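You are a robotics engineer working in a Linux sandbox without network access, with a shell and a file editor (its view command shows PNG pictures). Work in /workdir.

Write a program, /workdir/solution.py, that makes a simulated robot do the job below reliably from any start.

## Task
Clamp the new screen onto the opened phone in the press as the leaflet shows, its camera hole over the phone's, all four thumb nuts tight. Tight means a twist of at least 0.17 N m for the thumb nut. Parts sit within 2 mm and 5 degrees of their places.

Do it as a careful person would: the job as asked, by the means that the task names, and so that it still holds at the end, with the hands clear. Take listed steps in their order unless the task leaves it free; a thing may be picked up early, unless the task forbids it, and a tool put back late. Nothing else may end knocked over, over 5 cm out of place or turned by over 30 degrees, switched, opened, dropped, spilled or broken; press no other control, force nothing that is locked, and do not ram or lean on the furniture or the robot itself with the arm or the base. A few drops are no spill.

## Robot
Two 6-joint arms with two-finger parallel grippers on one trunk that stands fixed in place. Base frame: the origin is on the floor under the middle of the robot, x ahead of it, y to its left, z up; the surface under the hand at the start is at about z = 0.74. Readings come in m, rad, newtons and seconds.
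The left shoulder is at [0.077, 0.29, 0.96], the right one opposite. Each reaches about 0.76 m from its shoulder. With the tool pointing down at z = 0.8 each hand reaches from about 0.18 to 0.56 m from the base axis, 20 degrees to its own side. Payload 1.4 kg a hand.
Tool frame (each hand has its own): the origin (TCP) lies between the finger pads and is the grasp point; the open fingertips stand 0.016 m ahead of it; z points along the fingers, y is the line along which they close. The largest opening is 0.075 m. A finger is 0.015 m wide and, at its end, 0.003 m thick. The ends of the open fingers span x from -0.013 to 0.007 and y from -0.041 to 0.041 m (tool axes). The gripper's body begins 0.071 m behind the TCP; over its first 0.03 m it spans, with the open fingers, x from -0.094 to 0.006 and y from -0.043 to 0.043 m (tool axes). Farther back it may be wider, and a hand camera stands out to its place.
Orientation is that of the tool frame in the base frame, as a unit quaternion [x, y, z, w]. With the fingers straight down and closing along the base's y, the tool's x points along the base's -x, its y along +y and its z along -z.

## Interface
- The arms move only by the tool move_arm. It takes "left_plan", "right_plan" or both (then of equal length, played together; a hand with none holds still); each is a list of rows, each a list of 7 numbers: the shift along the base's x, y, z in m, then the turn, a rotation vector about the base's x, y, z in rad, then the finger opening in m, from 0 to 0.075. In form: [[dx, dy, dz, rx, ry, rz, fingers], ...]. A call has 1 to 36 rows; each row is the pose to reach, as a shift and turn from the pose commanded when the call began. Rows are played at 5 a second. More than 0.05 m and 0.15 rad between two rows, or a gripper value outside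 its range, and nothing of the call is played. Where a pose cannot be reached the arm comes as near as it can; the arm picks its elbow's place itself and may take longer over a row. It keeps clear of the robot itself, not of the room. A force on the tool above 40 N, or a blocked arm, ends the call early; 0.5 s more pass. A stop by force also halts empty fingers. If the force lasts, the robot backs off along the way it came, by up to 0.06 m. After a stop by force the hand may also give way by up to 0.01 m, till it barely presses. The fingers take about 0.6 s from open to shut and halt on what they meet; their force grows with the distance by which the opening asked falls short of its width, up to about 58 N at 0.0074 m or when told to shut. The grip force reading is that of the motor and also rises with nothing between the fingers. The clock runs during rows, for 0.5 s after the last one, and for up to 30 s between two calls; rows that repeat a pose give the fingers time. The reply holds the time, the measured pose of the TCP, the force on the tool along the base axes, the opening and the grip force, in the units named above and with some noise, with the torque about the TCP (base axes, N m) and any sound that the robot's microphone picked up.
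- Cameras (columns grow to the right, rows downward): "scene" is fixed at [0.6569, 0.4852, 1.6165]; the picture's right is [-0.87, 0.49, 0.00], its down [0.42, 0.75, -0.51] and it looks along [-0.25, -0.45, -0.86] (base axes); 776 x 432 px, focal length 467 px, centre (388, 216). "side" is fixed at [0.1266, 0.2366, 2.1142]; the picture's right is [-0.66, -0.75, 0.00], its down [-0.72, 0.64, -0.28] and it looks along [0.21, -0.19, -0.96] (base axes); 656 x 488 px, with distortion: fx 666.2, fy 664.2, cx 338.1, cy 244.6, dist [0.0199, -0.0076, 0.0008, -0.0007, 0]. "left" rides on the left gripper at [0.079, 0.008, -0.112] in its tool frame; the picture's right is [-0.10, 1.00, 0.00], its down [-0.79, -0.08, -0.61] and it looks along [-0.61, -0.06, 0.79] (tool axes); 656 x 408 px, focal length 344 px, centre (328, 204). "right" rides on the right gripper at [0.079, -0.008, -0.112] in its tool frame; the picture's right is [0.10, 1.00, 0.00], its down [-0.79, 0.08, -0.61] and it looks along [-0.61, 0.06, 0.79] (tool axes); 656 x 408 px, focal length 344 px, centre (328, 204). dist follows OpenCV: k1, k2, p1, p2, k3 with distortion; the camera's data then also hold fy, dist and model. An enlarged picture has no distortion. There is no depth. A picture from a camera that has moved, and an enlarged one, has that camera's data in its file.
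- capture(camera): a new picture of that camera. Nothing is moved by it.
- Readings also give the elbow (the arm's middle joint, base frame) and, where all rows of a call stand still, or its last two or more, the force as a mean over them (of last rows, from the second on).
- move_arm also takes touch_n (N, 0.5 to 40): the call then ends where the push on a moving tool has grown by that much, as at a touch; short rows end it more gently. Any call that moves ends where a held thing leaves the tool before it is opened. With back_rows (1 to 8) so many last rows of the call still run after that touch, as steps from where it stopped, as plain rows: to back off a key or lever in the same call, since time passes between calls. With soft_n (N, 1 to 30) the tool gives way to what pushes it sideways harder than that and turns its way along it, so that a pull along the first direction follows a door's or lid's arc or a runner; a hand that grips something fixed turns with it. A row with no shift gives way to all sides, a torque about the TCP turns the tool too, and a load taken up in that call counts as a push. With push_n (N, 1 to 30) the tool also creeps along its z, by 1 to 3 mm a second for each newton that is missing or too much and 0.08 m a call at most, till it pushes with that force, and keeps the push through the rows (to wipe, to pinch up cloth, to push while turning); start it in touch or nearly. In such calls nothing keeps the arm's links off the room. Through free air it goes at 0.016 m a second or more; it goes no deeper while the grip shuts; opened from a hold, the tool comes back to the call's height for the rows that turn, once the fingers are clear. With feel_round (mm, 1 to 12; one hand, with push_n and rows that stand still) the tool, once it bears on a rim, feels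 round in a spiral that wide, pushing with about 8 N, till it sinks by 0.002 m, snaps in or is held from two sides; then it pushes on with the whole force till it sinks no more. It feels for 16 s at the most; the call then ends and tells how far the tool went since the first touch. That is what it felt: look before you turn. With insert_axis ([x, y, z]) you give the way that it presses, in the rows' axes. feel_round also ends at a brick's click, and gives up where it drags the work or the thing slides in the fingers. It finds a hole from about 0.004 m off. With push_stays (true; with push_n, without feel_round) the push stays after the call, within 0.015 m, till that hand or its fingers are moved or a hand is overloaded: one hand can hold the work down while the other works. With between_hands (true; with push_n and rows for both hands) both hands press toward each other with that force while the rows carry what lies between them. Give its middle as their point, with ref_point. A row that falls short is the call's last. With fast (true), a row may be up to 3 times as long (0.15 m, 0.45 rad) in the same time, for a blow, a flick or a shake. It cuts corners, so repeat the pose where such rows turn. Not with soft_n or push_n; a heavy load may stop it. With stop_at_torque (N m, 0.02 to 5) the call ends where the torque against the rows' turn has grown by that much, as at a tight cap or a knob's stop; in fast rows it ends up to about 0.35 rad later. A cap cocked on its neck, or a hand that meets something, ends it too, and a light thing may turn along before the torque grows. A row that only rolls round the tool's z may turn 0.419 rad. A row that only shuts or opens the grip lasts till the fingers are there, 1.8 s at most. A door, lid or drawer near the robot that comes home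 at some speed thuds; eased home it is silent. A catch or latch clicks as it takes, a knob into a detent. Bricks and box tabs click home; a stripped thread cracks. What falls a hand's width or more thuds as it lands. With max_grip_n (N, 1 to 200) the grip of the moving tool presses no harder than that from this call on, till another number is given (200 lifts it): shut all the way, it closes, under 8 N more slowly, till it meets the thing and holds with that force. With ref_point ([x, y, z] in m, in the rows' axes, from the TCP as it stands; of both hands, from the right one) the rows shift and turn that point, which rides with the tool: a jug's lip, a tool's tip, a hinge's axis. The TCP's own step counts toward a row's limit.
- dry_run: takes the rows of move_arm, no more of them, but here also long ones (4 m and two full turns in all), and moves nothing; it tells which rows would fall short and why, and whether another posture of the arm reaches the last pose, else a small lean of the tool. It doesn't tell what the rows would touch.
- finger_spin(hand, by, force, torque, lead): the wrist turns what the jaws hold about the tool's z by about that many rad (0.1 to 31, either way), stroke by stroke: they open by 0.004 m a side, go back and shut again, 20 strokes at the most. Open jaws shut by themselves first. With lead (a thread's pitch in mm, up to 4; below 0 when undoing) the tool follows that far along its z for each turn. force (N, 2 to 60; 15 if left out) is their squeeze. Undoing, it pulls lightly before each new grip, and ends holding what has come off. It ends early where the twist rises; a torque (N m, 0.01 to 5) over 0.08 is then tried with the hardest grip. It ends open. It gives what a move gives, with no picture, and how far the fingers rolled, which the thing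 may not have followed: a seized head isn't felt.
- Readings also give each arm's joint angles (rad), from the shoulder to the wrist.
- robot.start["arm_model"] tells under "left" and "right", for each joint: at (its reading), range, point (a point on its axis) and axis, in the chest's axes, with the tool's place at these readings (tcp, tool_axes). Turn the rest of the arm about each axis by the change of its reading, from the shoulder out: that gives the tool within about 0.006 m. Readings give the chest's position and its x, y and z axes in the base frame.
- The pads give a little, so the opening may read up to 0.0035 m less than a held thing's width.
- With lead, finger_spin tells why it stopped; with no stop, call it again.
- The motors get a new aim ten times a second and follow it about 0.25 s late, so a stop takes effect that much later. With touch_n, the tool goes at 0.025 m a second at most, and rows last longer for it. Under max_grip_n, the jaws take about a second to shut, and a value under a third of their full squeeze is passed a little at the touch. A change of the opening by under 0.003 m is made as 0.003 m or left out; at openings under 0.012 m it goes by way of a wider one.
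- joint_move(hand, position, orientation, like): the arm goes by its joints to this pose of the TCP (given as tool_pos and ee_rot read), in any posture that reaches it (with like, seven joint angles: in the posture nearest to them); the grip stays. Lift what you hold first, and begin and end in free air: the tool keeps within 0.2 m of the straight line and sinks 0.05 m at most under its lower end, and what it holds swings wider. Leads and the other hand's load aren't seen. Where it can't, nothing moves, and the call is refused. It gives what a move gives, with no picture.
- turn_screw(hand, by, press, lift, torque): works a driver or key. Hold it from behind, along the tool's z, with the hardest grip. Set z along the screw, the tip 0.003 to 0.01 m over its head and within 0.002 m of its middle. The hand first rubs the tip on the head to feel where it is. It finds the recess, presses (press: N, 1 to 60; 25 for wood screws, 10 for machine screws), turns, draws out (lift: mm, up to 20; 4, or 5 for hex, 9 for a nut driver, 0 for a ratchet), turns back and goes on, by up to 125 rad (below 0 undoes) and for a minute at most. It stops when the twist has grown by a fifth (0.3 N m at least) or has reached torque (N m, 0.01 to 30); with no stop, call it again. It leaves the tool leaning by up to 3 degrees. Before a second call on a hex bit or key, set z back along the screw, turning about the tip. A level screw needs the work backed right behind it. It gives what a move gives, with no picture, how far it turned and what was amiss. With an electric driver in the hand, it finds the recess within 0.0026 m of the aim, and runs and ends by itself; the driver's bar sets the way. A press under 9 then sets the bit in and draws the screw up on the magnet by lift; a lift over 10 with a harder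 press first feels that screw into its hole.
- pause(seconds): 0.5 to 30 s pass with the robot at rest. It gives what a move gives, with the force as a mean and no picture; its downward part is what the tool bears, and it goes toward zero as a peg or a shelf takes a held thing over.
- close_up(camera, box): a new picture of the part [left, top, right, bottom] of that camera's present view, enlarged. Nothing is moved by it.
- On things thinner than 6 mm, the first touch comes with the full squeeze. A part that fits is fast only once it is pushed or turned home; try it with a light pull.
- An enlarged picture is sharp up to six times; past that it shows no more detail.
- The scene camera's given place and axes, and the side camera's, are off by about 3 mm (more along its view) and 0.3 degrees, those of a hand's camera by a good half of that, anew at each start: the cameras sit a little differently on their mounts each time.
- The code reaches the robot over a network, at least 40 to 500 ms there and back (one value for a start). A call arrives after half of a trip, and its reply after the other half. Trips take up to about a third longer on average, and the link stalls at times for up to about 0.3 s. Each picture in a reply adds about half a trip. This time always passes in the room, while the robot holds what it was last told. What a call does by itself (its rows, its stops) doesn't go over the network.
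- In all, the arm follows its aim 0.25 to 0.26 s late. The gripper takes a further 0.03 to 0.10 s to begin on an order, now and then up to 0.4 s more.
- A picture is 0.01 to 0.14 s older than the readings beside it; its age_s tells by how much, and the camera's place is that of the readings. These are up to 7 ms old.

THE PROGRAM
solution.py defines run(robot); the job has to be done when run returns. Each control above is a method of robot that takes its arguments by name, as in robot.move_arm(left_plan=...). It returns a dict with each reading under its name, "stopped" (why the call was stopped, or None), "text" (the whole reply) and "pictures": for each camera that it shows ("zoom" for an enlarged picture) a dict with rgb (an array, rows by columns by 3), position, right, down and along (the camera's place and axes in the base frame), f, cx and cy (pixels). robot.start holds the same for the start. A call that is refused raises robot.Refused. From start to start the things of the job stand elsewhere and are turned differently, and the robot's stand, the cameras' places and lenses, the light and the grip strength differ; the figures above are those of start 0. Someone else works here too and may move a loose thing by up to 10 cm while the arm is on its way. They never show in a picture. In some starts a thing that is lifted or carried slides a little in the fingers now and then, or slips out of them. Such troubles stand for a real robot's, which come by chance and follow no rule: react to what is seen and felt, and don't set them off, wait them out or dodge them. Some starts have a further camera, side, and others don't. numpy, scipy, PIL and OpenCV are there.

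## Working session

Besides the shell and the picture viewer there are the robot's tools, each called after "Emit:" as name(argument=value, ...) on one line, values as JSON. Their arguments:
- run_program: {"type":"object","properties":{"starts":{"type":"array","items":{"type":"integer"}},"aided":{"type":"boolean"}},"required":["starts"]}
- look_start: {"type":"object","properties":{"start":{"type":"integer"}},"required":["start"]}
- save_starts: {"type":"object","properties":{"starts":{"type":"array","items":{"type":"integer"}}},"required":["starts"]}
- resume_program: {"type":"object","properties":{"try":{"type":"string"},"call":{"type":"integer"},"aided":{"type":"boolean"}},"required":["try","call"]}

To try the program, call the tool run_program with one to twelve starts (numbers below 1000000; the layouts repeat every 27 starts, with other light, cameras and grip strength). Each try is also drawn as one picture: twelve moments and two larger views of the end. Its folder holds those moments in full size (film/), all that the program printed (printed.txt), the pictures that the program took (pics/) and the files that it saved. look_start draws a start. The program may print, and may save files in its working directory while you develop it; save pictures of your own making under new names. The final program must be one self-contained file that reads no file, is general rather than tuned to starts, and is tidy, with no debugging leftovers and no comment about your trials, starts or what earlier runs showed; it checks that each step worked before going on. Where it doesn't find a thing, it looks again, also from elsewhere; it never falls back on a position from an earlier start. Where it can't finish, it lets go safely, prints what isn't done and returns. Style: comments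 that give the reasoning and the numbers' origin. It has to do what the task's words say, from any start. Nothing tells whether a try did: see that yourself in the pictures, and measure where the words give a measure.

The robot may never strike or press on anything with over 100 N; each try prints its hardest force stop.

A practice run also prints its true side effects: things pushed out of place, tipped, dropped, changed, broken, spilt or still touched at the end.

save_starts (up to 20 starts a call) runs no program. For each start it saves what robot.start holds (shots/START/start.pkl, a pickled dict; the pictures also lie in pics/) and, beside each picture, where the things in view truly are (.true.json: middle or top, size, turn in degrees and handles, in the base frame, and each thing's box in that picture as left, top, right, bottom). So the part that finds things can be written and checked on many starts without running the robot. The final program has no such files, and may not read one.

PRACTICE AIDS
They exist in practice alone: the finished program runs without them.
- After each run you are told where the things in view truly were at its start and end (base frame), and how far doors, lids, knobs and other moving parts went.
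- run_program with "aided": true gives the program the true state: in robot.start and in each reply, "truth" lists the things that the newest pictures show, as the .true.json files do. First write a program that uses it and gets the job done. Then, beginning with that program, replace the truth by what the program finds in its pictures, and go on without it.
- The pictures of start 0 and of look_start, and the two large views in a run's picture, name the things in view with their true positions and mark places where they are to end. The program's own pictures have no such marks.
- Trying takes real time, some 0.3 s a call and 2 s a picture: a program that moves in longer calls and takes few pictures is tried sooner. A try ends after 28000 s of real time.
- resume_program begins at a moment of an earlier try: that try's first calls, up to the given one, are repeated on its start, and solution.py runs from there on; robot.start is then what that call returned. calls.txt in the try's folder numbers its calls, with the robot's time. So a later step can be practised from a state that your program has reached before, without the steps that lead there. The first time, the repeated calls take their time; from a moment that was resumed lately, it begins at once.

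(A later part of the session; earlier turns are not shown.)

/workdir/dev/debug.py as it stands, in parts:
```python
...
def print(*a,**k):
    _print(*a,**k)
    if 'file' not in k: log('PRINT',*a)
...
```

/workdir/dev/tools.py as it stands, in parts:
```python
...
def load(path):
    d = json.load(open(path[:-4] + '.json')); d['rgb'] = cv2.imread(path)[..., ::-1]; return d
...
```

```bash
cd /workdir && cat src/h_*.py; cat dev/debug.py; cat dev/rl.py; cat dev/pres3.py; cat dev/x1.py; cat dev/build.sh; cat dev/full.py
```

```text
# --------------------------------------------------------------------------------------------------- the job

TRIES = 7                                   # for each step
# One nut alone would only tip the plate, so all four first go down to a third of a turn short of it.
NUT_NEAR = NUT_DOWN + .25 * MM


class Job(Handler):
    def __init__(self, robot):
        super().__init__(robot)
        self.unsighted = list(self.arms)
        self.unproved = list(range(len(STUDS)))         # the studs whose nuts are not yet known to be tight

    def stud(self, k):
        return self.bed.pose @ Pose([*np.array(STUDS[k]) * MM, NUT_SET_ON])

    def nut_on(self, k):
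        return next((nut for nut in self.seated('nut') if np.linalg.norm(nut.seat.p - self.stud(k).p) < .02), None)

    def steps(self):
        """What remains to be done, in the leaflet's order: words, method and argument."""
        nuts = list(enumerate(map(self.nut_on, range(len(STUDS)))))
        return ([(f'sighting in the {arm.hand} hand', self.sight_in, arm) for arm in self.unsighted]
                + [(f'laying in the {kind}', self.stack, kind) for kind in LEVELS if not self.seated(kind)]
                + [(f'setting on nut {k + 1}', self.set_on, k) for k, nut in nuts if not nut]
                + [(f'running down nut {k + 1}', self.run_down, nut) for k, nut in nuts
                   if not nut or nut.seat.p[2] > TABLE + NUT_NEAR + .1 * MM]
                + [(f'tightening nut {k + 1}', self.tighten, k) for k in self.unproved])

    def clear_hands(self):
        for arm in self.arms:
            self.let_go(arm)
            self.park(arm)

    def take_stock(self):
        """Finds anew all that is not in the press: with the scene camera, and what that misses from the hands."""
        self.clear_hands()
        view, handled, self.handled = self.scene_view(), self.handled, None
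        if self.all('bed'):
            self.follow_bed(view)
        former = [thing for thing in self.things if not thing.seat or thing is handled and not self.is_seated(view, thing)]
        self.things = [thing for thing in self.things if thing not in former]
        self.survey(view)
        self.recall([thing for thing in former if thing is not handled])
        for heading in (0, -35 * DEG, 35 * DEG):
            for arm in self.arms:
                if self.missing():
                    log('scout', self.missing())  #dev
                    self.take_turn(arm)
                    self.travel(arm, Pose(arm.base * [1, 1, 0] + [.24, -.1 * arm.side, TABLE + .22], leaning(heading, 0)))
                    self.look(arm)
                    self.survey(self.hand_view(arm))
                    self.survey(self.scene_view())
        self.recall(former)
        for k in range(len(STUDS) if self.seated('plate') else 0):
            for nut in self.all('nut'):             # lying beside the stud, a nut would be 15 mm off
                if not nut.seat and np.linalg.norm((nut.pose.p - self.stud(k).p)[:2]) < 10 * MM:
                    nut.pose = nut.seat = self.stud(k)
        log('stock', *['%s %s' % (t.kind, pp(t.pose)) for t in self.things if not t.seat and 'tray' not in t.kind])  #dev

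    def recall(self, former):
        """What is hidden now is taken to be where it was last seen; the hand looks before it touches it."""
        for thing in former:
            if thing.kind in self.missing() and all(np.linalg.norm(thing.pose.p - other.pose.p) > .02
                                                    for other in self.all(thing.kind)):
                self.things.append(thing)

    def sight_in(self, arm):
        """Learns where the hand's camera sits and how far off the readings are, at a safe height over the bed."""
        self.calibrate(arm)
        self.take_turn(arm)
        hold, over = HOLDS['pad'], self.bed.pose.raised(.045)
        grasp = min(zip(hold.grasps, hold.costs), key=lambda way: way[1] + arm.strain(over @ way[0]))[0]
        self.travel(arm, self.vantage(over @ grasp))
        self.see(arm, self.bed, zoom=False)
        self.travel(arm, over.raised(.03) @ grasp)
        self.see(arm, self.bed)
        self.unsighted.remove(arm)

    def stack(self, kind):
        if kind == 'phone':
            # The screen starts on the phone or beside it.  From the mat it can be taken with the fingertips flush.
            screen = self.loose('screen')
            if gap(screen.pose(HOLDS['screen'].skin), self.all('phone tray') + self.all('phone')) < 12 * MM:
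                self.bring(screen, self.bed.pose.raised(LEVELS['screen']), aside=True)
                self.take_stock()
        self.bring(self.loose(kind), self.bed.pose.raised(LEVELS[kind]))

    def set_on(self, k):
        self.bring(self.loose('nut'), self.stud(k))

    def run_down(self, nut):
        """Spins a nut down with a light grip, which slips at 0.13 N m."""
        spanner, total = Spanner(self, nut, 160), 0
        while nut.seat.p[2] > TABLE + NUT_NEAR + .05 * MM:
            if total > 20 * np.pi or spanner.strokes > 100:
                raise Trouble('a nut does not go down its stud')
            total += spanner.stroke(2 * np.pi * (nut.seat.p[2] - TABLE - NUT_NEAR) / PITCH, True, 15, .3)[0]
        spanner.leave()

    def tighten(self, k):
        """Turns a nut till it twice holds against 0.3 N m; of that reading, up to 0.1 N m is the joints' friction."""
        spanner, total, holds = Spanner(self, self.nut_on(k), 72), 0, 0
        while holds < 2:
            if spanner.strokes > 15:
                raise Trouble('a nut does not get tight')
            angle, held = spanner.stroke(np.inf if holds == 0 else 30 * DEG, False, 55, .3)
            total, holds = total + angle, holds + 1 if held else 0
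        spanner.leave()
        log('tight', k, 'after %.0f' % (total / DEG), [(t['yaw'], t['foot_top_z'][0]) for t in _truth[0] if 'nut' in t['name']])  #dev
        self.unproved.remove(k)
        if total > 45 * DEG:                # it has pressed the stack down further, which may have eased the others
            self.unproved = [(k + later) % len(STUDS) for later in range(1, len(STUDS))]

    def work(self):
        tries, muddled = Counter(), True
        while self.steps() and tries[self.steps()[0][0]] < TRIES:
            words = self.steps()[0][0]
            tries[words] += 1
            try:
                if muddled:
                    self.take_stock()
                words, method, argument = self.steps()[0]
                log('STEP', words)  #dev
                method(argument)
                self.handled, muddled = None, False
                dump(self, words.replace(' ', '_'))  #dev
            except (Trouble, self.robot.Refused) as trouble:
                log('TROUBLE')  #dev
                print(f'Trouble in {words}: {trouble}.')
                muddled = True


def run(robot):
    job = Job(robot)
    job.work()
    for _ in range(3):
        try:
            job.clear_hands()
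            break
        except (Trouble, robot.Refused) as trouble:
            print(f'Trouble in clearing the hands: {trouble}.')
    left = [words for words, _, _ in job.steps()]
    print('Not done: ' + ', '.join(left) + '.' if left else 'The screen is clamped on and all four nuts are tight.')

# ======== development hooks ========
import time as _time, os as _os
_T0=_time.time(); _count=[0]; _robot=[None]; _truth=[[]]; _clock=[0]; _pause=[None]
SAVE=True; LOOKLOG=[True]
def log(*a):
    with open('log.txt','a') as f: print('[%4.0f|%3d|%4.0fs]'%(_time.time()-_T0,_count[0],_clock[0]),*a,file=f)
_print=print
def print(*a,**k):
    _print(*a,**k)
    if 'file' not in k: log('PRINT',*a)
class Spy:
    def __init__(s,r): s._r=r; s.start=r.start; s.Refused=r.Refused
    def __getattr__(s,n):
        f=getattr(s._r,n)
        def g(**k):
            _count[0]+=1; rep=f(**k)
            if 'truth' in rep and rep['truth']: _truth[0]=rep['truth']
            _clock[0]=rep.get('time_s',_clock[0]); _robot[0]=rep if n=='move_arm' else _robot[0]
            if n=='pause': _pause[0]={k:v for k,v in rep.items() if k not in('truth','text','pictures')}
            if n=='move_arm':
                extra=[l for l in rep['text'].split('\n') if l.strip() and not l.startswith(('left_','right_','chest','time_s')) and 'joints allow' not in l]
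                if rep['stopped'] or any(w in ' '.join(extra) for w in('sound','reach','short','heard')): log('   reply:',rep['stopped'],extra)
            return rep
        return g
_last=[None]
_fit=fit
def fit(view,bodies,hiding=(),widths=(6,3,1.5),spacing=4.0):
    o=_fit(view,bodies,hiding,widths,spacing)
    if spacing<=4: _last.append(o); del _last[:-3]
    return o
def _save(name,outs):
    if not SAVE: return
    im=outs[0].view.rgb[...,::-1].astype(np.uint8).copy()
    for o in outs:
        gap,like=o.match(2); px=o.view.project(o.points())[0]
        for p,l in zip(px,like): cv2.circle(im,tuple(int(v) for v in np.round(p*16)),14,(0,int(255*min(1,1.5*l)),int(255*max(0,1-1.5*l))),-1,cv2.LINE_AA,4)
    cv2.imwrite('v%03d_%s.jpg'%(_count[0],name),im)
def mm(v): return '('+' '.join('%.1f'%(x*1000) for x in v)+')'
def dg(v): return '('+' '.join('%.1f'%(x/DEG) for x in v)+')'
def d6(v): return mm(v[:3])+dg(v[3:])
def pp(P): return mm(P.p-[0,0,TABLE])+'y%.1f t%.1f'%(P.yaw/DEG,P.tilt/DEG)
_judge=Bench.judge; _J=[]
def judge(s,view,kind,pose,propped=False):
    r=_judge(s,view,kind,pose,propped); _J.append((r[0],propped,_last[-1],r[1].presence)); return r
Bench.judge=judge
_find=Bench.find
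def find(s,view,kind):
    del _J[:]; n=len(s.things); _find(s,view,kind)
    log('find',view.name,kind,' '.join('%.2f/%.2f%s'%(q,v,'p'*p) for v,p,_,q in _J),*[pp(t.pose) for t in s.things[n:]])
    if _J and (kind in LEVELS or len(s.things)==n): _save('j_'+kind.replace(' ',''),[max(_J,key=lambda j:j[0])[2]])
Bench.find=find
_iss=Bench.is_seated
def is_seated(s,view,thing):
    r=_iss(s,view,thing); log('is_seated',thing.kind,r,'%.2f'%presence(_last[-1],[thing])); _save('seated',[_last[-1]]); return r
Bench.is_seated=is_seated
_cal=Bench.calibrate
def calibrate(s,arm):
    _cal(s,arm); log('calibrate',arm.hand,d6(arm.lens.minus(arm.given_lens))); _save('cal',[_last[-1]])
Bench.calibrate=calibrate
_look=Bench.look
def look(s,arm,target=None,focus=(),wide=1):
    before=arm.pose; g0=arm.grip; t=_time.time(); r0=arm.read
    st=state(s); st['look']=(s.arms.index(arm),target and s.things.index(target),[s.things.index(f) for f in focus],wide)
    r=_look(s,arm,target,focus,wide)
    st['pause']=_pause[0]; st['truth']=_truth[0]; st['call']=_count[0]
    with open('looks.pkl','ab') as f: _pk.dump(st,f)
    outs=[o for o in _last if o and o.view is _last[-1].view]
    o=_last[-1]; B=o.bodies; sup={b:presence(o,[b]) for b in B}
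    ld=[(presence(x,[arm.load]),support(x,[arm.load])) for x in outs if arm.load in x.bodies]
    log('look',arm.hand[0],'W'*(wide>1),'all %.2f/%.2f'%(presence(o,B),support(o,B)),'surp',d6(arm.pose.minus(before)-arm.read.minus(r0)),'err',d6(arm.pose.minus(arm.read)),' '.join('%s%s:%.2f'%('*'*(th is target),getattr(th,'kind','?')[:5],v) for th,v in sup.items() if v>0 or th is target),('LOAD %.2f/%.2f '%ld[-1]+d6(arm.grip.minus(g0)) if arm.load and g0 and ld else ''),'%.1fs'%(_time.time()-t))
    _save('look',outs); return r
Bench.look=look
def tr(name): return [(t['centre'],t['yaw']+90,t['tilt'],t['foot_top_z']) for t in _truth[0] if name in t['name']]

np.set_printoptions(precision=1,suppress=True,linewidth=200)
def describe(r):
    arm,g,a,b,final=r; t=a.pose@g
    lean=np.arccos(-g.R[2,2]); al=(g.p[0]+10*MM*g.R[0,2])*np.sign(-g.R[0,0])
    return '%s lean %2.0f along %3.0f hd %4.0f c %.1f o%2.0f -> (%.2f %.2f %4.0f) c %.1f o%2.0f'%(arm.hand[0],lean/DEG,al/MM,np.arctan2(-t.R[0,1],t.R[1,1])/DEG,a.cost,a.opening/MM,*b.pose.p[:2],b.pose.yaw/DEG,b.cost,b.opening/MM)
import pickle as _pk
def state(B):
    pr=lambda v:(v.p,v.R) if isinstance(v,Pose) else v
    if not _os.path.exists('state_start.pkl'): _pk.dump({k:v for k,v in B.robot.start.items() if k!='truth'},open('state_start.pkl','wb'))
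    return dict(things=[(t.kind,t.pose.p,t.pose.R,t.seat and (t.seat.p,t.seat.R)) for t in B.things],
      arms=[{k:pr(v) for k,v in a.__dict__.items() if k not in('robot','load')} for a in B.arms],call=_count[0],
      loads=[a.load and (B.things.index(a.load),a.load.solids[0].high[1]*2) for a in B.arms],scene=pr(B.scene_camera.pose),
      unsighted=[B.arms.index(a) for a in B.unsighted],unproved=list(B.unproved))
def dump(B,name): _pk.dump(state(B),open('state_%d.pkl'%_count[0],'wb')); log('DUMP',name)
def rebuild(R,st):
    B=Job(R)
    for k,p,Rm,seat in st['things']:
        t=Thing(k,Pose(p,Rm)); t.seat=seat and Pose(*seat); B.things.append(t)
    for a,d,l in zip(B.arms,st['arms'],st.get('loads',[None,None])):
        a.__dict__.update({k:(Pose(*v) if isinstance(v,tuple) else v) for k,v in d.items()})
        if l:
            a.load=B.things[l[0]]
            if a.load.kind=='pad': a.load.solids=pad(l[1]/MM)
    if 'scene' in st: B.scene_camera.pose=Pose(*st['scene'])
    B.unsighted=[B.arms[i] for i in st['unsighted']]; B.unproved=st['unproved']
    return B
def restore(robot,run,call):
    import glob; run=glob.glob('/workdir/runs/%s'%run)[0]
    st=_pk.load(open(run+'/state_%d.pkl'%call,'rb')); R=Spy(robot); R.start=_pk.load(open(run+'/state_start.pkl','rb')); _count[0]=st['call']
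    return rebuild(R,st)
def nut_yaw(nut):
    c=[t for t in _truth[0] if 'nut' in t['name']]
    if not c: return ''
    t=min(c,key=lambda t:np.linalg.norm(np.array(t['centre'][:2])-nut.pose.p[:2])); return 'T %s %s'%(t['yaw'],t['foot_top_z'][0])
# offline replay of recorded looks
exec(open('/workdir/dev/lib.py').read())
_d=open('/workdir/dev/debug.py').read(); import pickle as _pk
exec(_d[_d.index('def rebuild'):_d.index('def restore')]); exec(_d[_d.index('def mm('):_d.index('_judge=')])
def looks(run):
    out=[]
    with open(run+'/looks.pkl','rb') as f:
        while True:
            try: out.append(pickle.load(f))
            except EOFError: return out
_starts={}
class Rep:
    def __init__(s,run,st):
        if run not in _starts: _starts[run]=pickle.load(open(run+'/state_start.pkl','rb'))
        s.start,s.run,s.st=_starts[run],run,st
    def pause(s,**k): return s.st['pause']
    def capture(s,camera): return {'pictures':{camera:pic(s.run,s.st['call'])}}
    def close_up(s,camera,box): return {'pictures':{'zoom':pic(s.run,s.st['call'])}}
FITS=[]; _fit0=fit
def fit(view,bodies,hiding=(),widths=(6,3,1.5),spacing=4.0):
    o=_fit0(view,bodies,hiding,widths,spacing)
    if spacing<=4: FITS.append(o)
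    return o
def setup(run,st):
    B=rebuild(Rep(run,st),st); a,t,f,w=st['look']
    return B,B.arms[a],(None if t is None else B.things[t]),[B.things[i] for i in f],w
def replay(run,st):
    B,arm,t,f,w=setup(run,st); del FITS[:]
    return B,arm,t,B.look(arm,t,f,w)
exec(open('/workdir/dev/lib.py').read())
import sys
class FakeRobot:
    def __init__(s,n): s.start=pickle.load(open(f'/workdir/shots/{n}/start.pkl','rb'))
for run in sorted(glob.glob('/workdir/runs/038_*'))[int(sys.argv[1])::2]:
    G=pickle.load(open(run+'/guesses.pkl','rb')); s=int(run.split('start')[1]); T=all_truth(s); B=Job(FakeRobot(s)); c0=B.scene_camera.pose
    view=View(pic(run,G['scene']),B.scene_camera,name='scene'); out=[]; J=[]
    def enlarge(view,kind,pose):
        g=min((g for g in G['g'] if g[0]==kind),key=lambda g:np.linalg.norm(g[1]-pose.p))
        return View(pic(run,g[3]),view.mount,name='scene') if np.linalg.norm(g[1]-pose.p)<.03 else View(pic(run,G['scene']),view.mount,name='scene')
    B.enlarge=enlarge; j0=B.judge
    def judge(*a): r=j0(*a); J.append(r); return r
    B.judge=judge
    for kind in COUNTS:
        del J[:]; B.find(view,kind); tp=true_poses(T,kind); got=B.all(kind)
        ok=all(any(np.linalg.norm(t.pose.p[:2]-q.p[:2])<.02 and (PERIOD[kind]==0 or abs(wrap(t.pose.yaw-q.yaw,PERIOD[kind]))<4*DEG) for q in tp) for t in got) and len(got)==COUNTS[kind]
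        J.sort(key=lambda j:-j[0]); k=COUNTS[kind]
        out.append('%s%s %.2f/%.2f'%('' if ok else '!!',kind[:3],J[k-1][1].presence,J[k-1][0])+(' (%.2f/%.2f)'%(J[k][1].presence,J[k][0]) if len(J)>k else ''))
    print(s,'cam %.1f'%(((B.scene_camera.pose.p-c0.p)@c0.R[:,2])*1000),' '.join(out),flush=True)
def run(robot):
    run_='/workdir/runs/039_start18'
    with open(run_+'/looks.pkl','rb') as f:
        while True:
            st=_pk.load(f)
            if st['call']==326: break
    R=Spy(robot); R.start=_pk.load(open(run_+'/state_start.pkl','rb'))
    B=rebuild(R,st); arm=B.arms[1]; arm.note(st['pause'])
    np.set_printoptions(precision=3)
    jm=robot.joint_move
    def spy(**k):
        log('before jm',arm.joints(arm.read),pp(arm.read),_clock[0]); r=jm(**k); log(r['text']); return r
    R.joint_move=spy
    nut=arm.load
    log('start',arm.joints(arm.read),pp(arm.read))
    B.release(arm,.036)
    log('after',arm.joints(arm.read),pp(arm.read),arm.sag)
    nut.pose=nut.seat=B.stud(0)
    B.see(arm,nut)
    B.set_on(1)
    log('sag',arm.sag)
#!/bin/bash
# build.sh [experiment.py]: with an argument, a development build with hooks
cd /workdir
cat src/[a-z]_*.py | grep -v '#dev$' > dev/clean.py
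if [ -z "$1" ]; then cp dev/clean.py solution.py; else cat src/[a-z]_*.py dev/debug.py "$1" > solution.py; fi
python3 -m py_compile solution.py dev/clean.py
_run=run
def run(robot):
    try: _run(Spy(robot))
    except Exception:
        import traceback; log('CRASH',traceback.format_exc()); raise
    log('END cpu %.0f'%_time.process_time())
```

```bash
cd /workdir && cat dev/lib.py; cat dev/t2.py; ls runs/041_start38 | head -30; ls runs/041_start38/pics | head -60; grep -n "find\|stock\|PRINT\|STEP" runs/041_start38/log.txt | head -50
```

```text
import glob as _g
for _f in sorted(_g.glob('/workdir/src/[a-z]_*.py'))+['/workdir/dev/tools.py']: exec(compile(open(_f).read(),_f,'exec'))
exec(open('/workdir/dev/rl.py').read())
run='/workdir/runs/041_start28'
class R: start=pickle.load(open(run+'/state_start.pkl','rb'))
print(open(run+'/calls.txt').read().split('\n')[:8])
B=Job(R); T=[]
def sides(o):
    im=o.view.rgb[...,::-1].astype(np.uint8).copy()
    for p,l in zip(o.view.project(o.points())[0],o.sides_shown()): cv2.circle(im,tuple(int(v) for v in np.round(p*16)),14,(0,int(255*l),int(255*(1-l))),-1,cv2.LINE_AA,4)
    return im
for call,kind,pose in [(6,'bed',flat(.5067,-.0648,TABLE)),(27,'nut',flat(.407,-.342,TABLE+.004))]:
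    v=View(pic(run,call),B.scene_camera,name='scene')
    m,t=B.judge(v,kind,pose); print(m,t.presence); T.append(sides(FITS[-1]))
T+= [pic(run,5)['rgb'][...,::-1].copy(), pic(run,110)['rgb'][...,::-1].copy()]
grid(T)
calls.txt
film
film.png
log.txt
looks.pkl
pics
printed.txt
solution.py
state_1009.pkl
state_1032.pkl
state_1057.pkl
state_1084.pkl
state_247.pkl
state_25.pkl
state_33.pkl
state_331.pkl
state_376.pkl
state_435.pkl
state_491.pkl
state_530.pkl
state_570.pkl
state_667.pkl
state_729.pkl
state_811.pkl
state_82.pkl
state_878.pkl
state_908.pkl
state_942.pkl
state_977.pkl
state_start.pkl
000_left.json
000_left.png
000_right.json
000_right.png
000_scene.json
000_scene.png
000_side.json
000_side.png
006_scene.json
006_scene.png
007_zoom.json
007_zoom.png
008_zoom.json
008_zoom.png
009_zoom.json
009_zoom.png
010_zoom.json
010_zoom.png
011_zoom.json
011_zoom.png
012_zoom.json
012_zoom.png
013_zoom.json
013_zoom.png
014_zoom.json
014_zoom.png
015_zoom.json
015_zoom.png
016_zoom.json
016_zoom.png
017_zoom.json
017_zoom.png
018_zoom.json
018_zoom.png
019_zoom.json
019_zoom.png
020_zoom.json
020_zoom.png
024_left.json
024_left.png
027_zoom.json
027_zoom.png
028_zoom.json
028_zoom.png
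034_right.json
034_right.png
037_zoom.json
037_zoom.png
041_right.json
041_right.png
044_zoom.json
044_zoom.png
048_zoom.json
048_zoom.png
057_zoom.json
057_zoom.png
064_zoom.json
064_zoom.png
068_zoom.json
068_zoom.png
1:[  10|  6|   9s] find scene bed 0.99/1.73 (554.2 -63.3 0.0)y0.1 t0.0
2:[  12|  7|   9s] find scene parts tray 0.97/1.73 0.50/0.90 (536.0 -263.9 -0.0)y0.9 t0.1
3:[  14|  8|   9s] find scene phone tray 0.98/1.66 (564.4 150.0 -0.1)y178.4 t0.2
4:[  17| 11|   9s] find scene screen 0.85/1.37p 0.64/1.05p 0.62/1.04p 0.84/1.37p 0.99/1.88p 0.83/1.54p (588.2 219.9 10.6)y-10.6 t10.9
5:[  19| 12|   9s] find scene phone 0.99/1.90 0.99/1.81p 0.75/1.38 0.73/1.27p (562.7 103.1 4.1)y-1.6 t0.1
6:[  21| 13|   9s] find scene pad 0.98/1.71 0.98/1.64p (561.7 -336.6 4.3)y0.9 t0.1
7:[  23| 14|   9s] find scene plate 0.96/1.80 0.96/1.72p (559.8 -229.0 4.7)y0.9 t0.1
8:[  27| 18|   9s] find scene nut 0.90/1.57 0.89/1.56 0.92/1.57 0.93/1.58 (456.3 -239.7 4.0)y0.0 t0.0 (455.4 -187.6 3.9)y0.0 t0.0 (457.3 -291.8 4.0)y-0.0 t0.0 (458.0 -343.9 4.1)y0.0 t0.0
9:[  27| 18|   9s] stock screen (588.2 219.9 10.6)y-10.6 t10.9 phone (562.7 103.1 4.1)y-1.6 t0.1 pad (561.7 -336.6 4.3)y0.9 t0.1 plate (559.8 -229.0 4.7)y0.9 t0.1 nut (456.3 -239.7 4.0)y0.0 t0.0 nut (455.4 -187.6 3.9)y0.0 t0.0 nut (457.3 -291.8 4.0)y-0.0 t0.0 nut (458.0 -343.9 4.1)y0.0 t0.0
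10:[  27| 18|   9s] STEP sighting in the left hand
15:[  38| 25|  23s] STEP sighting in the right hand
20:[  51| 33|  38s] STEP laying in the pad
42:[ 125| 82|  93s] STEP laying in the phone
52:[ 175|115| 140s] find scene bed 0.99/1.78 (554.3 -63.3 0.0)y0.1 t0.0
53:[ 176|116| 140s] find scene parts tray 0.97/1.73 0.50/0.90 (536.0 -263.9 -0.0)y0.9 t0.1
54:[ 177|117| 140s] find scene phone tray 0.98/1.66 (564.4 149.7 -0.1)y178.3 t0.2
55:[ 182|121| 140s] find scene screen 0.79/1.48p 0.65/1.13p 0.65/1.13p 0.79/1.47p 0.84/1.37p 0.63/1.05p 0.64/1.06p 0.78/1.31p (563.3 105.5 7.4)y-1.6 t4.5
56:[ 183|122| 140s] find scene phone 0.99/1.87 0.99/1.78p 0.65/1.18 0.61/1.05p (562.6 102.8 4.2)y-1.6 t0.1
57:[ 185|123| 140s] find scene plate 0.96/1.80 0.96/1.72p (559.8 -228.9 4.5)y1.0 t0.1
58:[ 189|127| 140s] find scene nut 0.88/1.55 0.91/1.56 0.91/1.58 0.93/1.58 (455.4 -187.6 3.9)y0.0 t0.0 (456.4 -239.7 4.0)y0.0 t0.0 (457.3 -291.8 4.0)y-0.0 t0.0 (458.0 -343.8 4.1)y0.0 t0.0
59:[ 189|127| 140s] stock screen (563.3 105.5 7.4)y-1.6 t4.5 phone (562.6 102.8 4.2)y-1.6 t0.1 plate (559.8 -228.9 4.5)y1.0 t0.1 nut (455.4 -187.6 3.9)y0.0 t0.0 nut (456.4 -239.7 4.0)y0.0 t0.0 nut (457.3 -291.8 4.0)y-0.0 t0.0 nut (458.0 -343.8 4.1)y0.0 t0.0
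61:[ 189|127| 140s] PRINT Trouble in laying in the phone: no arm can bring the phone to its place.
62:[ 195|131| 147s] find scene bed 0.99/1.79 (554.3 -63.3 0.0)y0.1 t0.0
63:[ 196|132| 147s] find scene parts tray 0.97/1.73 0.50/0.90 (536.0 -263.9 -0.0)y0.9 t0.1
64:[ 198|133| 147s] find scene phone tray 0.98/1.66 (564.4 149.7 -0.1)y178.3 t0.2
65:[ 203|137| 147s] find scene screen 0.79/1.47p 0.65/1.13p 0.65/1.13p 0.79/1.47p 0.84/1.37p 0.65/1.07p 0.64/1.07p 0.82/1.35p (563.3 105.3 7.6)y-1.5 t4.5
66:[ 204|138| 147s] find scene phone 0.99/1.87 0.99/1.78p 0.65/1.16 0.62/1.06p (562.6 102.7 4.2)y-1.6 t0.1
67:[ 206|139| 147s] find scene plate 0.96/1.80 0.96/1.72p (559.8 -228.9 4.6)y1.0 t0.1
68:[ 210|143| 147s] find scene nut 0.89/1.56 0.90/1.55 0.91/1.59 0.93/1.59 (455.5 -187.6 3.9)y-0.0 t0.0 (456.4 -239.7 4.0)y0.0 t0.0 (457.3 -291.8 4.0)y-0.0 t0.0 (458.0 -343.8 4.1)y0.0 t0.0
69:[ 210|143| 147s] stock screen (563.3 105.3 7.6)y-1.5 t4.5 phone (562.6 102.7 4.2)y-1.6 t0.1 plate (559.8 -228.9 4.6)y1.0 t0.1 nut (455.5 -187.6 3.9)y-0.0 t0.0 nut (456.4 -239.7 4.0)y0.0 t0.0 nut (457.3 -291.8 4.0)y-0.0 t0.0 nut (458.0 -343.8 4.1)y0.0 t0.0
70:[ 210|143| 147s] STEP laying in the phone
81:[ 261|178| 198s] find scene bed 0.99/1.79 (554.3 -63.3 0.0)y0.1 t0.0
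82:[ 263|179| 198s] find scene parts tray 0.97/1.72 0.51/0.90 (536.0 -263.9 -0.0)y0.9 t0.1
83:[ 264|180| 198s] find scene phone tray 0.98/1.66 (564.4 149.5 -0.1)y178.3 t0.2
84:[ 270|184| 198s] find scene screen 0.70/1.27p 0.57/0.98p 0.75/1.26p 0.62/1.01p 0.55/0.95p 0.71/1.28p 0.61/1.03p 0.74/1.24p
85:[ 272|185| 198s] find scene phone 0.99/1.88 0.99/1.81p 0.72/1.34 0.72/1.26p (348.9 -3.4 2.6)y-0.1 t2.0
86:[ 274|186| 198s] find scene plate 0.96/1.80 0.96/1.72p (559.8 -228.9 4.6)y1.0 t0.1
87:[ 278|190| 198s] find scene nut 0.88/1.55 0.90/1.56 0.91/1.58 0.93/1.58 (455.4 -187.6 3.9)y0.0 t0.0 (456.4 -239.7 4.0)y0.0 t0.0 (457.3 -291.8 4.0)y-0.0 t0.0 (458.0 -343.8 4.1)y0.0 t0.0
90:[ 287|195| 206s] find left screen 0.92/1.50p 0.99/1.75p (351.5 62.9 -0.1)y39.3 t0.8
91:[ 288|196| 206s] stock phone (348.7 -2.5 2.5)y-0.1 t1.9 plate (559.8 -228.9 4.6)y1.0 t0.1 nut (455.4 -187.6 3.9)y0.0 t0.0 nut (456.4 -239.7 4.0)y0.0 t0.0 nut (457.3 -291.8 4.0)y-0.0 t0.0 nut (458.0 -343.8 4.1)y0.0 t0.0 screen (351.5 62.9 -0.1)y39.3 t0.8
114:[ 380|247| 266s] STEP laying in the screen
125:[ 411|267| 290s] PRINT Trouble in laying in the screen: the right arm stopped: stopped in row 7 (right hand): the held thing left the tool; the commanded pose is now the measured one.
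126:[ 419|272| 298s] find scene bed 0.99/1.77 (554.2 -63.3 0.0)y0.1 t0.0
127:[ 422|273| 298s] find scene parts tray 0.97/1.72 0.50/0.90 (536.0 -263.9 -0.0)y0.9 t0.1
128:[ 423|274| 298s] find scene phone tray 0.98/1.65 (564.4 149.5 -0.1)y178.3 t0.2
129:[ 428|278| 298s] find scene screen 0.84/1.52p 0.65/1.13p 0.65/1.13p 0.84/1.52p 0.80/1.31p 0.65/1.10p 0.58/1.01p 0.80/1.30p (341.2 48.1 3.2)y42.5 t0.3
130:[ 430|279| 298s] find scene plate 0.96/1.80 0.96/1.72p (559.8 -228.9 4.6)y0.9 t0.1
131:[ 433|283| 298s] find scene nut 0.88/1.55 0.90/1.55 0.91/1.57 0.93/1.59 (455.4 -187.5 3.9)y0.0 t0.0 (456.4 -239.7 4.0)y0.0 t0.0 (457.3 -291.7 4.0)y-0.0 t0.0 (458.0 -343.8 4.1)y0.0 t0.0
132:[ 433|283| 298s] stock screen (341.2 48.1 3.2)y42.5 t0.3 plate (559.8 -228.9 4.6)y0.9 t0.1 nut (455.4 -187.5 3.9)y0.0 t0.0 nut (456.4 -239.7 4.0)y0.0 t0.0 nut (457.3 -291.7 4.0)y-0.0 t0.0 nut (458.0 -343.8 4.1)y0.0 t0.0
133:[ 433|283| 298s] STEP laying in the screen
```

```bash
cd /workdir && cat dev/slips.py; python3 dev/slips.py 037 039 041; cat dev/tools.py
```

```text
exec(open('/workdir/dev/rl.py').read())
import re,sys
for run in sorted(sum([glob.glob('/workdir/runs/%s_*'%a) for a in sys.argv[1:]],[])):
    L=open(run+'/log.txt').read().split('\n'); calls=[int(re.match(r'\[ *\d+\| *(\d+)',l).group(1)) for l in L if 'reply' in l and 'left the tool' in l]
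    if not calls: continue
    LK=looks(run); times={int(l.split()[0]):(float(l.split()[1]),l.split()[-1]) for l in open(run+'/calls.txt') if l.split()[0].isdigit()}
    for c in calls:
        b=[s for s in LK if s['call']<c][-1]; a=[s for s in LK if s['call']>c][0]
        ld=[l for l in b['loads'] if l]
        if not ld: print(run,c,'no load'); continue
        kind=b['things'][ld[0][0]][0]; p=b['things'][ld[0][0]][1]; bed=[t for t in b['things'] if t[0]=='bed'][0][1]
        tb=[(t['centre'],t['yaw']+90,t['tilt']) for t in b['truth'] if NAMES[kind] in t['name']]
        ta=[(t['centre'],t['yaw']+90,t['tilt']) for t in a['truth'] if NAMES[kind] in t['name']]
        row=[re.search(r'row \d+',l).group(0) for l in L if 'reply' in l and 'left the tool' in l and '|%3d|'%c in l]
        print(run[-11:],c,kind,'last look',b['call'],row,'dt %.1f'%(times[c][0]-times[b['call']][0]),'bed',bed[:2],'\n    from',[t for t in tb if t[0] not in [u[0] for u in ta]],'to',[t for t in ta if t[0] not in [u[0] for u in tb]])
import json,pickle,time,glob
np.set_printoptions(precision=2,suppress=True,linewidth=200)
def draw(outlines, scale=1, width=2):
    T = []
    for o in outlines:
        im = cv2.resize(o.view.rgb[..., ::-1].astype(np.uint8), None, fx=scale, fy=scale, interpolation=cv2.INTER_CUBIC)
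        gap, like = o.match(width); px=o.view.project(o.points())[0]
        for p, l in zip(px, like):
            cv2.circle(im, tuple(int(v) for v in np.round(((p + .5) * scale - .5) * 16)), 12, (0, int(255 * min(1, 1.5 * l)), int(255 * max(0, 1 - 1.5 * l))), -1, cv2.LINE_AA, 4)
        T.append(im)
    return T
def grid(T, cols=2, out='/workdir/dev/m.png'):
    h, w = max(t.shape[0] for t in T), max(t.shape[1] for t in T)
    T = [cv2.copyMakeBorder(t, 0, h - t.shape[0], 0, w - t.shape[1], cv2.BORDER_CONSTANT) for t in T]
    while len(T) % cols: T.append(T[0] * 0)
    cv2.imwrite(out, np.vstack([np.hstack(T[i:i + cols]) for i in range(0, len(T), cols)]))
def load(path):
    d = json.load(open(path[:-4] + '.json')); d['rgb'] = cv2.imread(path)[..., ::-1]; return d
NAMES={'bed':'press bed','pad':'press pad','plate':'press plate','phone':'opened phone','screen':'rimmed','nut':'nut'}
def true_poses(T,kind):
    out=[]
    for t in T:
        k=[k for k,n in NAMES.items() if n in t['name']]
        if 'tray' in t['name']: k=['parts tray' if t['size'][1]>.21 else 'phone tray']
        if k==[kind]:
            p=flat(*t['centre'][:2],t['foot_top_z'][0],(t['yaw']+90)*DEG); p.true_tilt=t['tilt']; p.top=t['foot_top_z'][1]
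            if all(np.linalg.norm(p.p-o.p)>.01 for o in out): out.append(p)
    return out
def all_truth(s):
    T=[]
    for f in glob.glob(f'/workdir/shots/{s}/pics/*.true.json'): T+=json.load(open(f))['things']
    return T
def pic(run,n):
    calls=[int(l.split()[0]) for l in open(run+'/calls.txt') if l.split()[-1] in('capture','close_up')]
    files=sorted((f for f in glob.glob(run+'/pics/*.png') if '/000_' not in f),key=lambda f:int(f.split('/')[-1].split('_')[0]))
    return load(files[len(files)-len(calls)+calls.index(n)])Traceback (most recent call last):
  File "/workdir/dev/slips.py", line 6, in <module>
    LK=looks(run); times={int(l.split()[0]):(float(l.split()[1]),l.split()[-1]) for l in open(run+'/calls.txt') if l.split()[0].isdigit()}
  File "<string>", line 7, in looks
FileNotFoundError: [Errno 2] No such file or directory: '/workdir/runs/037_start13/looks.pkl'
```

```bash
cd /workdir && python3 dev/slips.py 039 041; grep -c "left the tool" runs/037*/log.txt; python3 - <<'E'
import json
print(json.dumps(json.load(open('/workdir/shots/0/pics/000_scene.true.json'))['things'][:3],indent=0)[:1500])
E
```

```text
/workdir/runs/039_start0 408 no load
039_start14 150 phone last look 149 ['row 5'] dt 2.5 bed [ 0.56 -0.02] 
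    from [([0.525, 0.183, 0.765], -5.0, 1)] to [([0.522, 0.181, 0.748], -7.0, 0)]
/workdir/runs/039_start14 491 no load
041_start28 91 pad last look 89 ['row 7'] dt 5.2 bed [ 0.51 -0.06] 
    from [([0.512, -0.33, 0.765], 0.0, 0)] to [([0.531, -0.237, 0.777], 0.0, 39)]
041_start35 378 nut last look 377 ['row 6'] dt 2.5 bed [0.56 0.09] 
    from [([0.476, -0.117, 0.772], 9.0, 0)] to [([0.495, -0.048, 0.751], 12.0, 0)]
041_start38 267 screen last look 266 ['row 7'] dt 2.2 bed [ 0.55 -0.06] 
    from [([0.358, 0.061, 0.76], 39.0, 0)] to [([0.347, 0.056, 0.742], 42.0, 0)]
041_start45 293 nut last look 292 ['row 4'] dt 1.7 bed [ 0.56 -0.1 ] 
    from [([0.459, -0.319, 0.773], 12.0, 0)] to [([0.459, -0.32, 0.751], 9.0, 0)]
041_start45 447 nut last look 446 ['row 6'] dt 2.1 bed [ 0.56 -0.1 ] 
    from [([0.448, -0.268, 0.771], 12.0, 0)] to [([0.501, -0.34, 0.751], 22.0, 0)]
runs/037_start1/log.txt:0
runs/037_start11/log.txt:0
runs/037_start13/log.txt:2
runs/037_start16/log.txt:0
runs/037_start2/log.txt:0
runs/037_start3/log.txt:0
runs/037_start7/log.txt:0
runs/037_start9/log.txt:10
[
{
"name": "red press pad",
"centre": [
0.515,
-0.192,
0.748
],
"size": [
0.06,
0.126,
0.008
],
"yaw": -95.0,
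"tilt": 0,
"foot_top_z": [
0.744,
0.752
],
"box": [
268,
145,
328,
182
]
},
{
"name": "gold opened phone",
"centre": [
0.535,
0.25,
0.748
],
"size": [
0.06,
0.126,
0.009
],
"yaw": -84.0,
"tilt": 0,
"foot_top_z": [
0.744,
0.753
],
"box": [
347,
301,
418,
363
]
},
{
"name": "white-rimmed screen",
"centre": [
0.53,
0.26,
0.754
],
"size": [
0.06,
0.126,
0.003
],
"yaw": -175.0,
"tilt": 0,
"foot_top_z": [
0.753,
0.756
],
"box": [
357,
299,
419,
370
]
}
]
```

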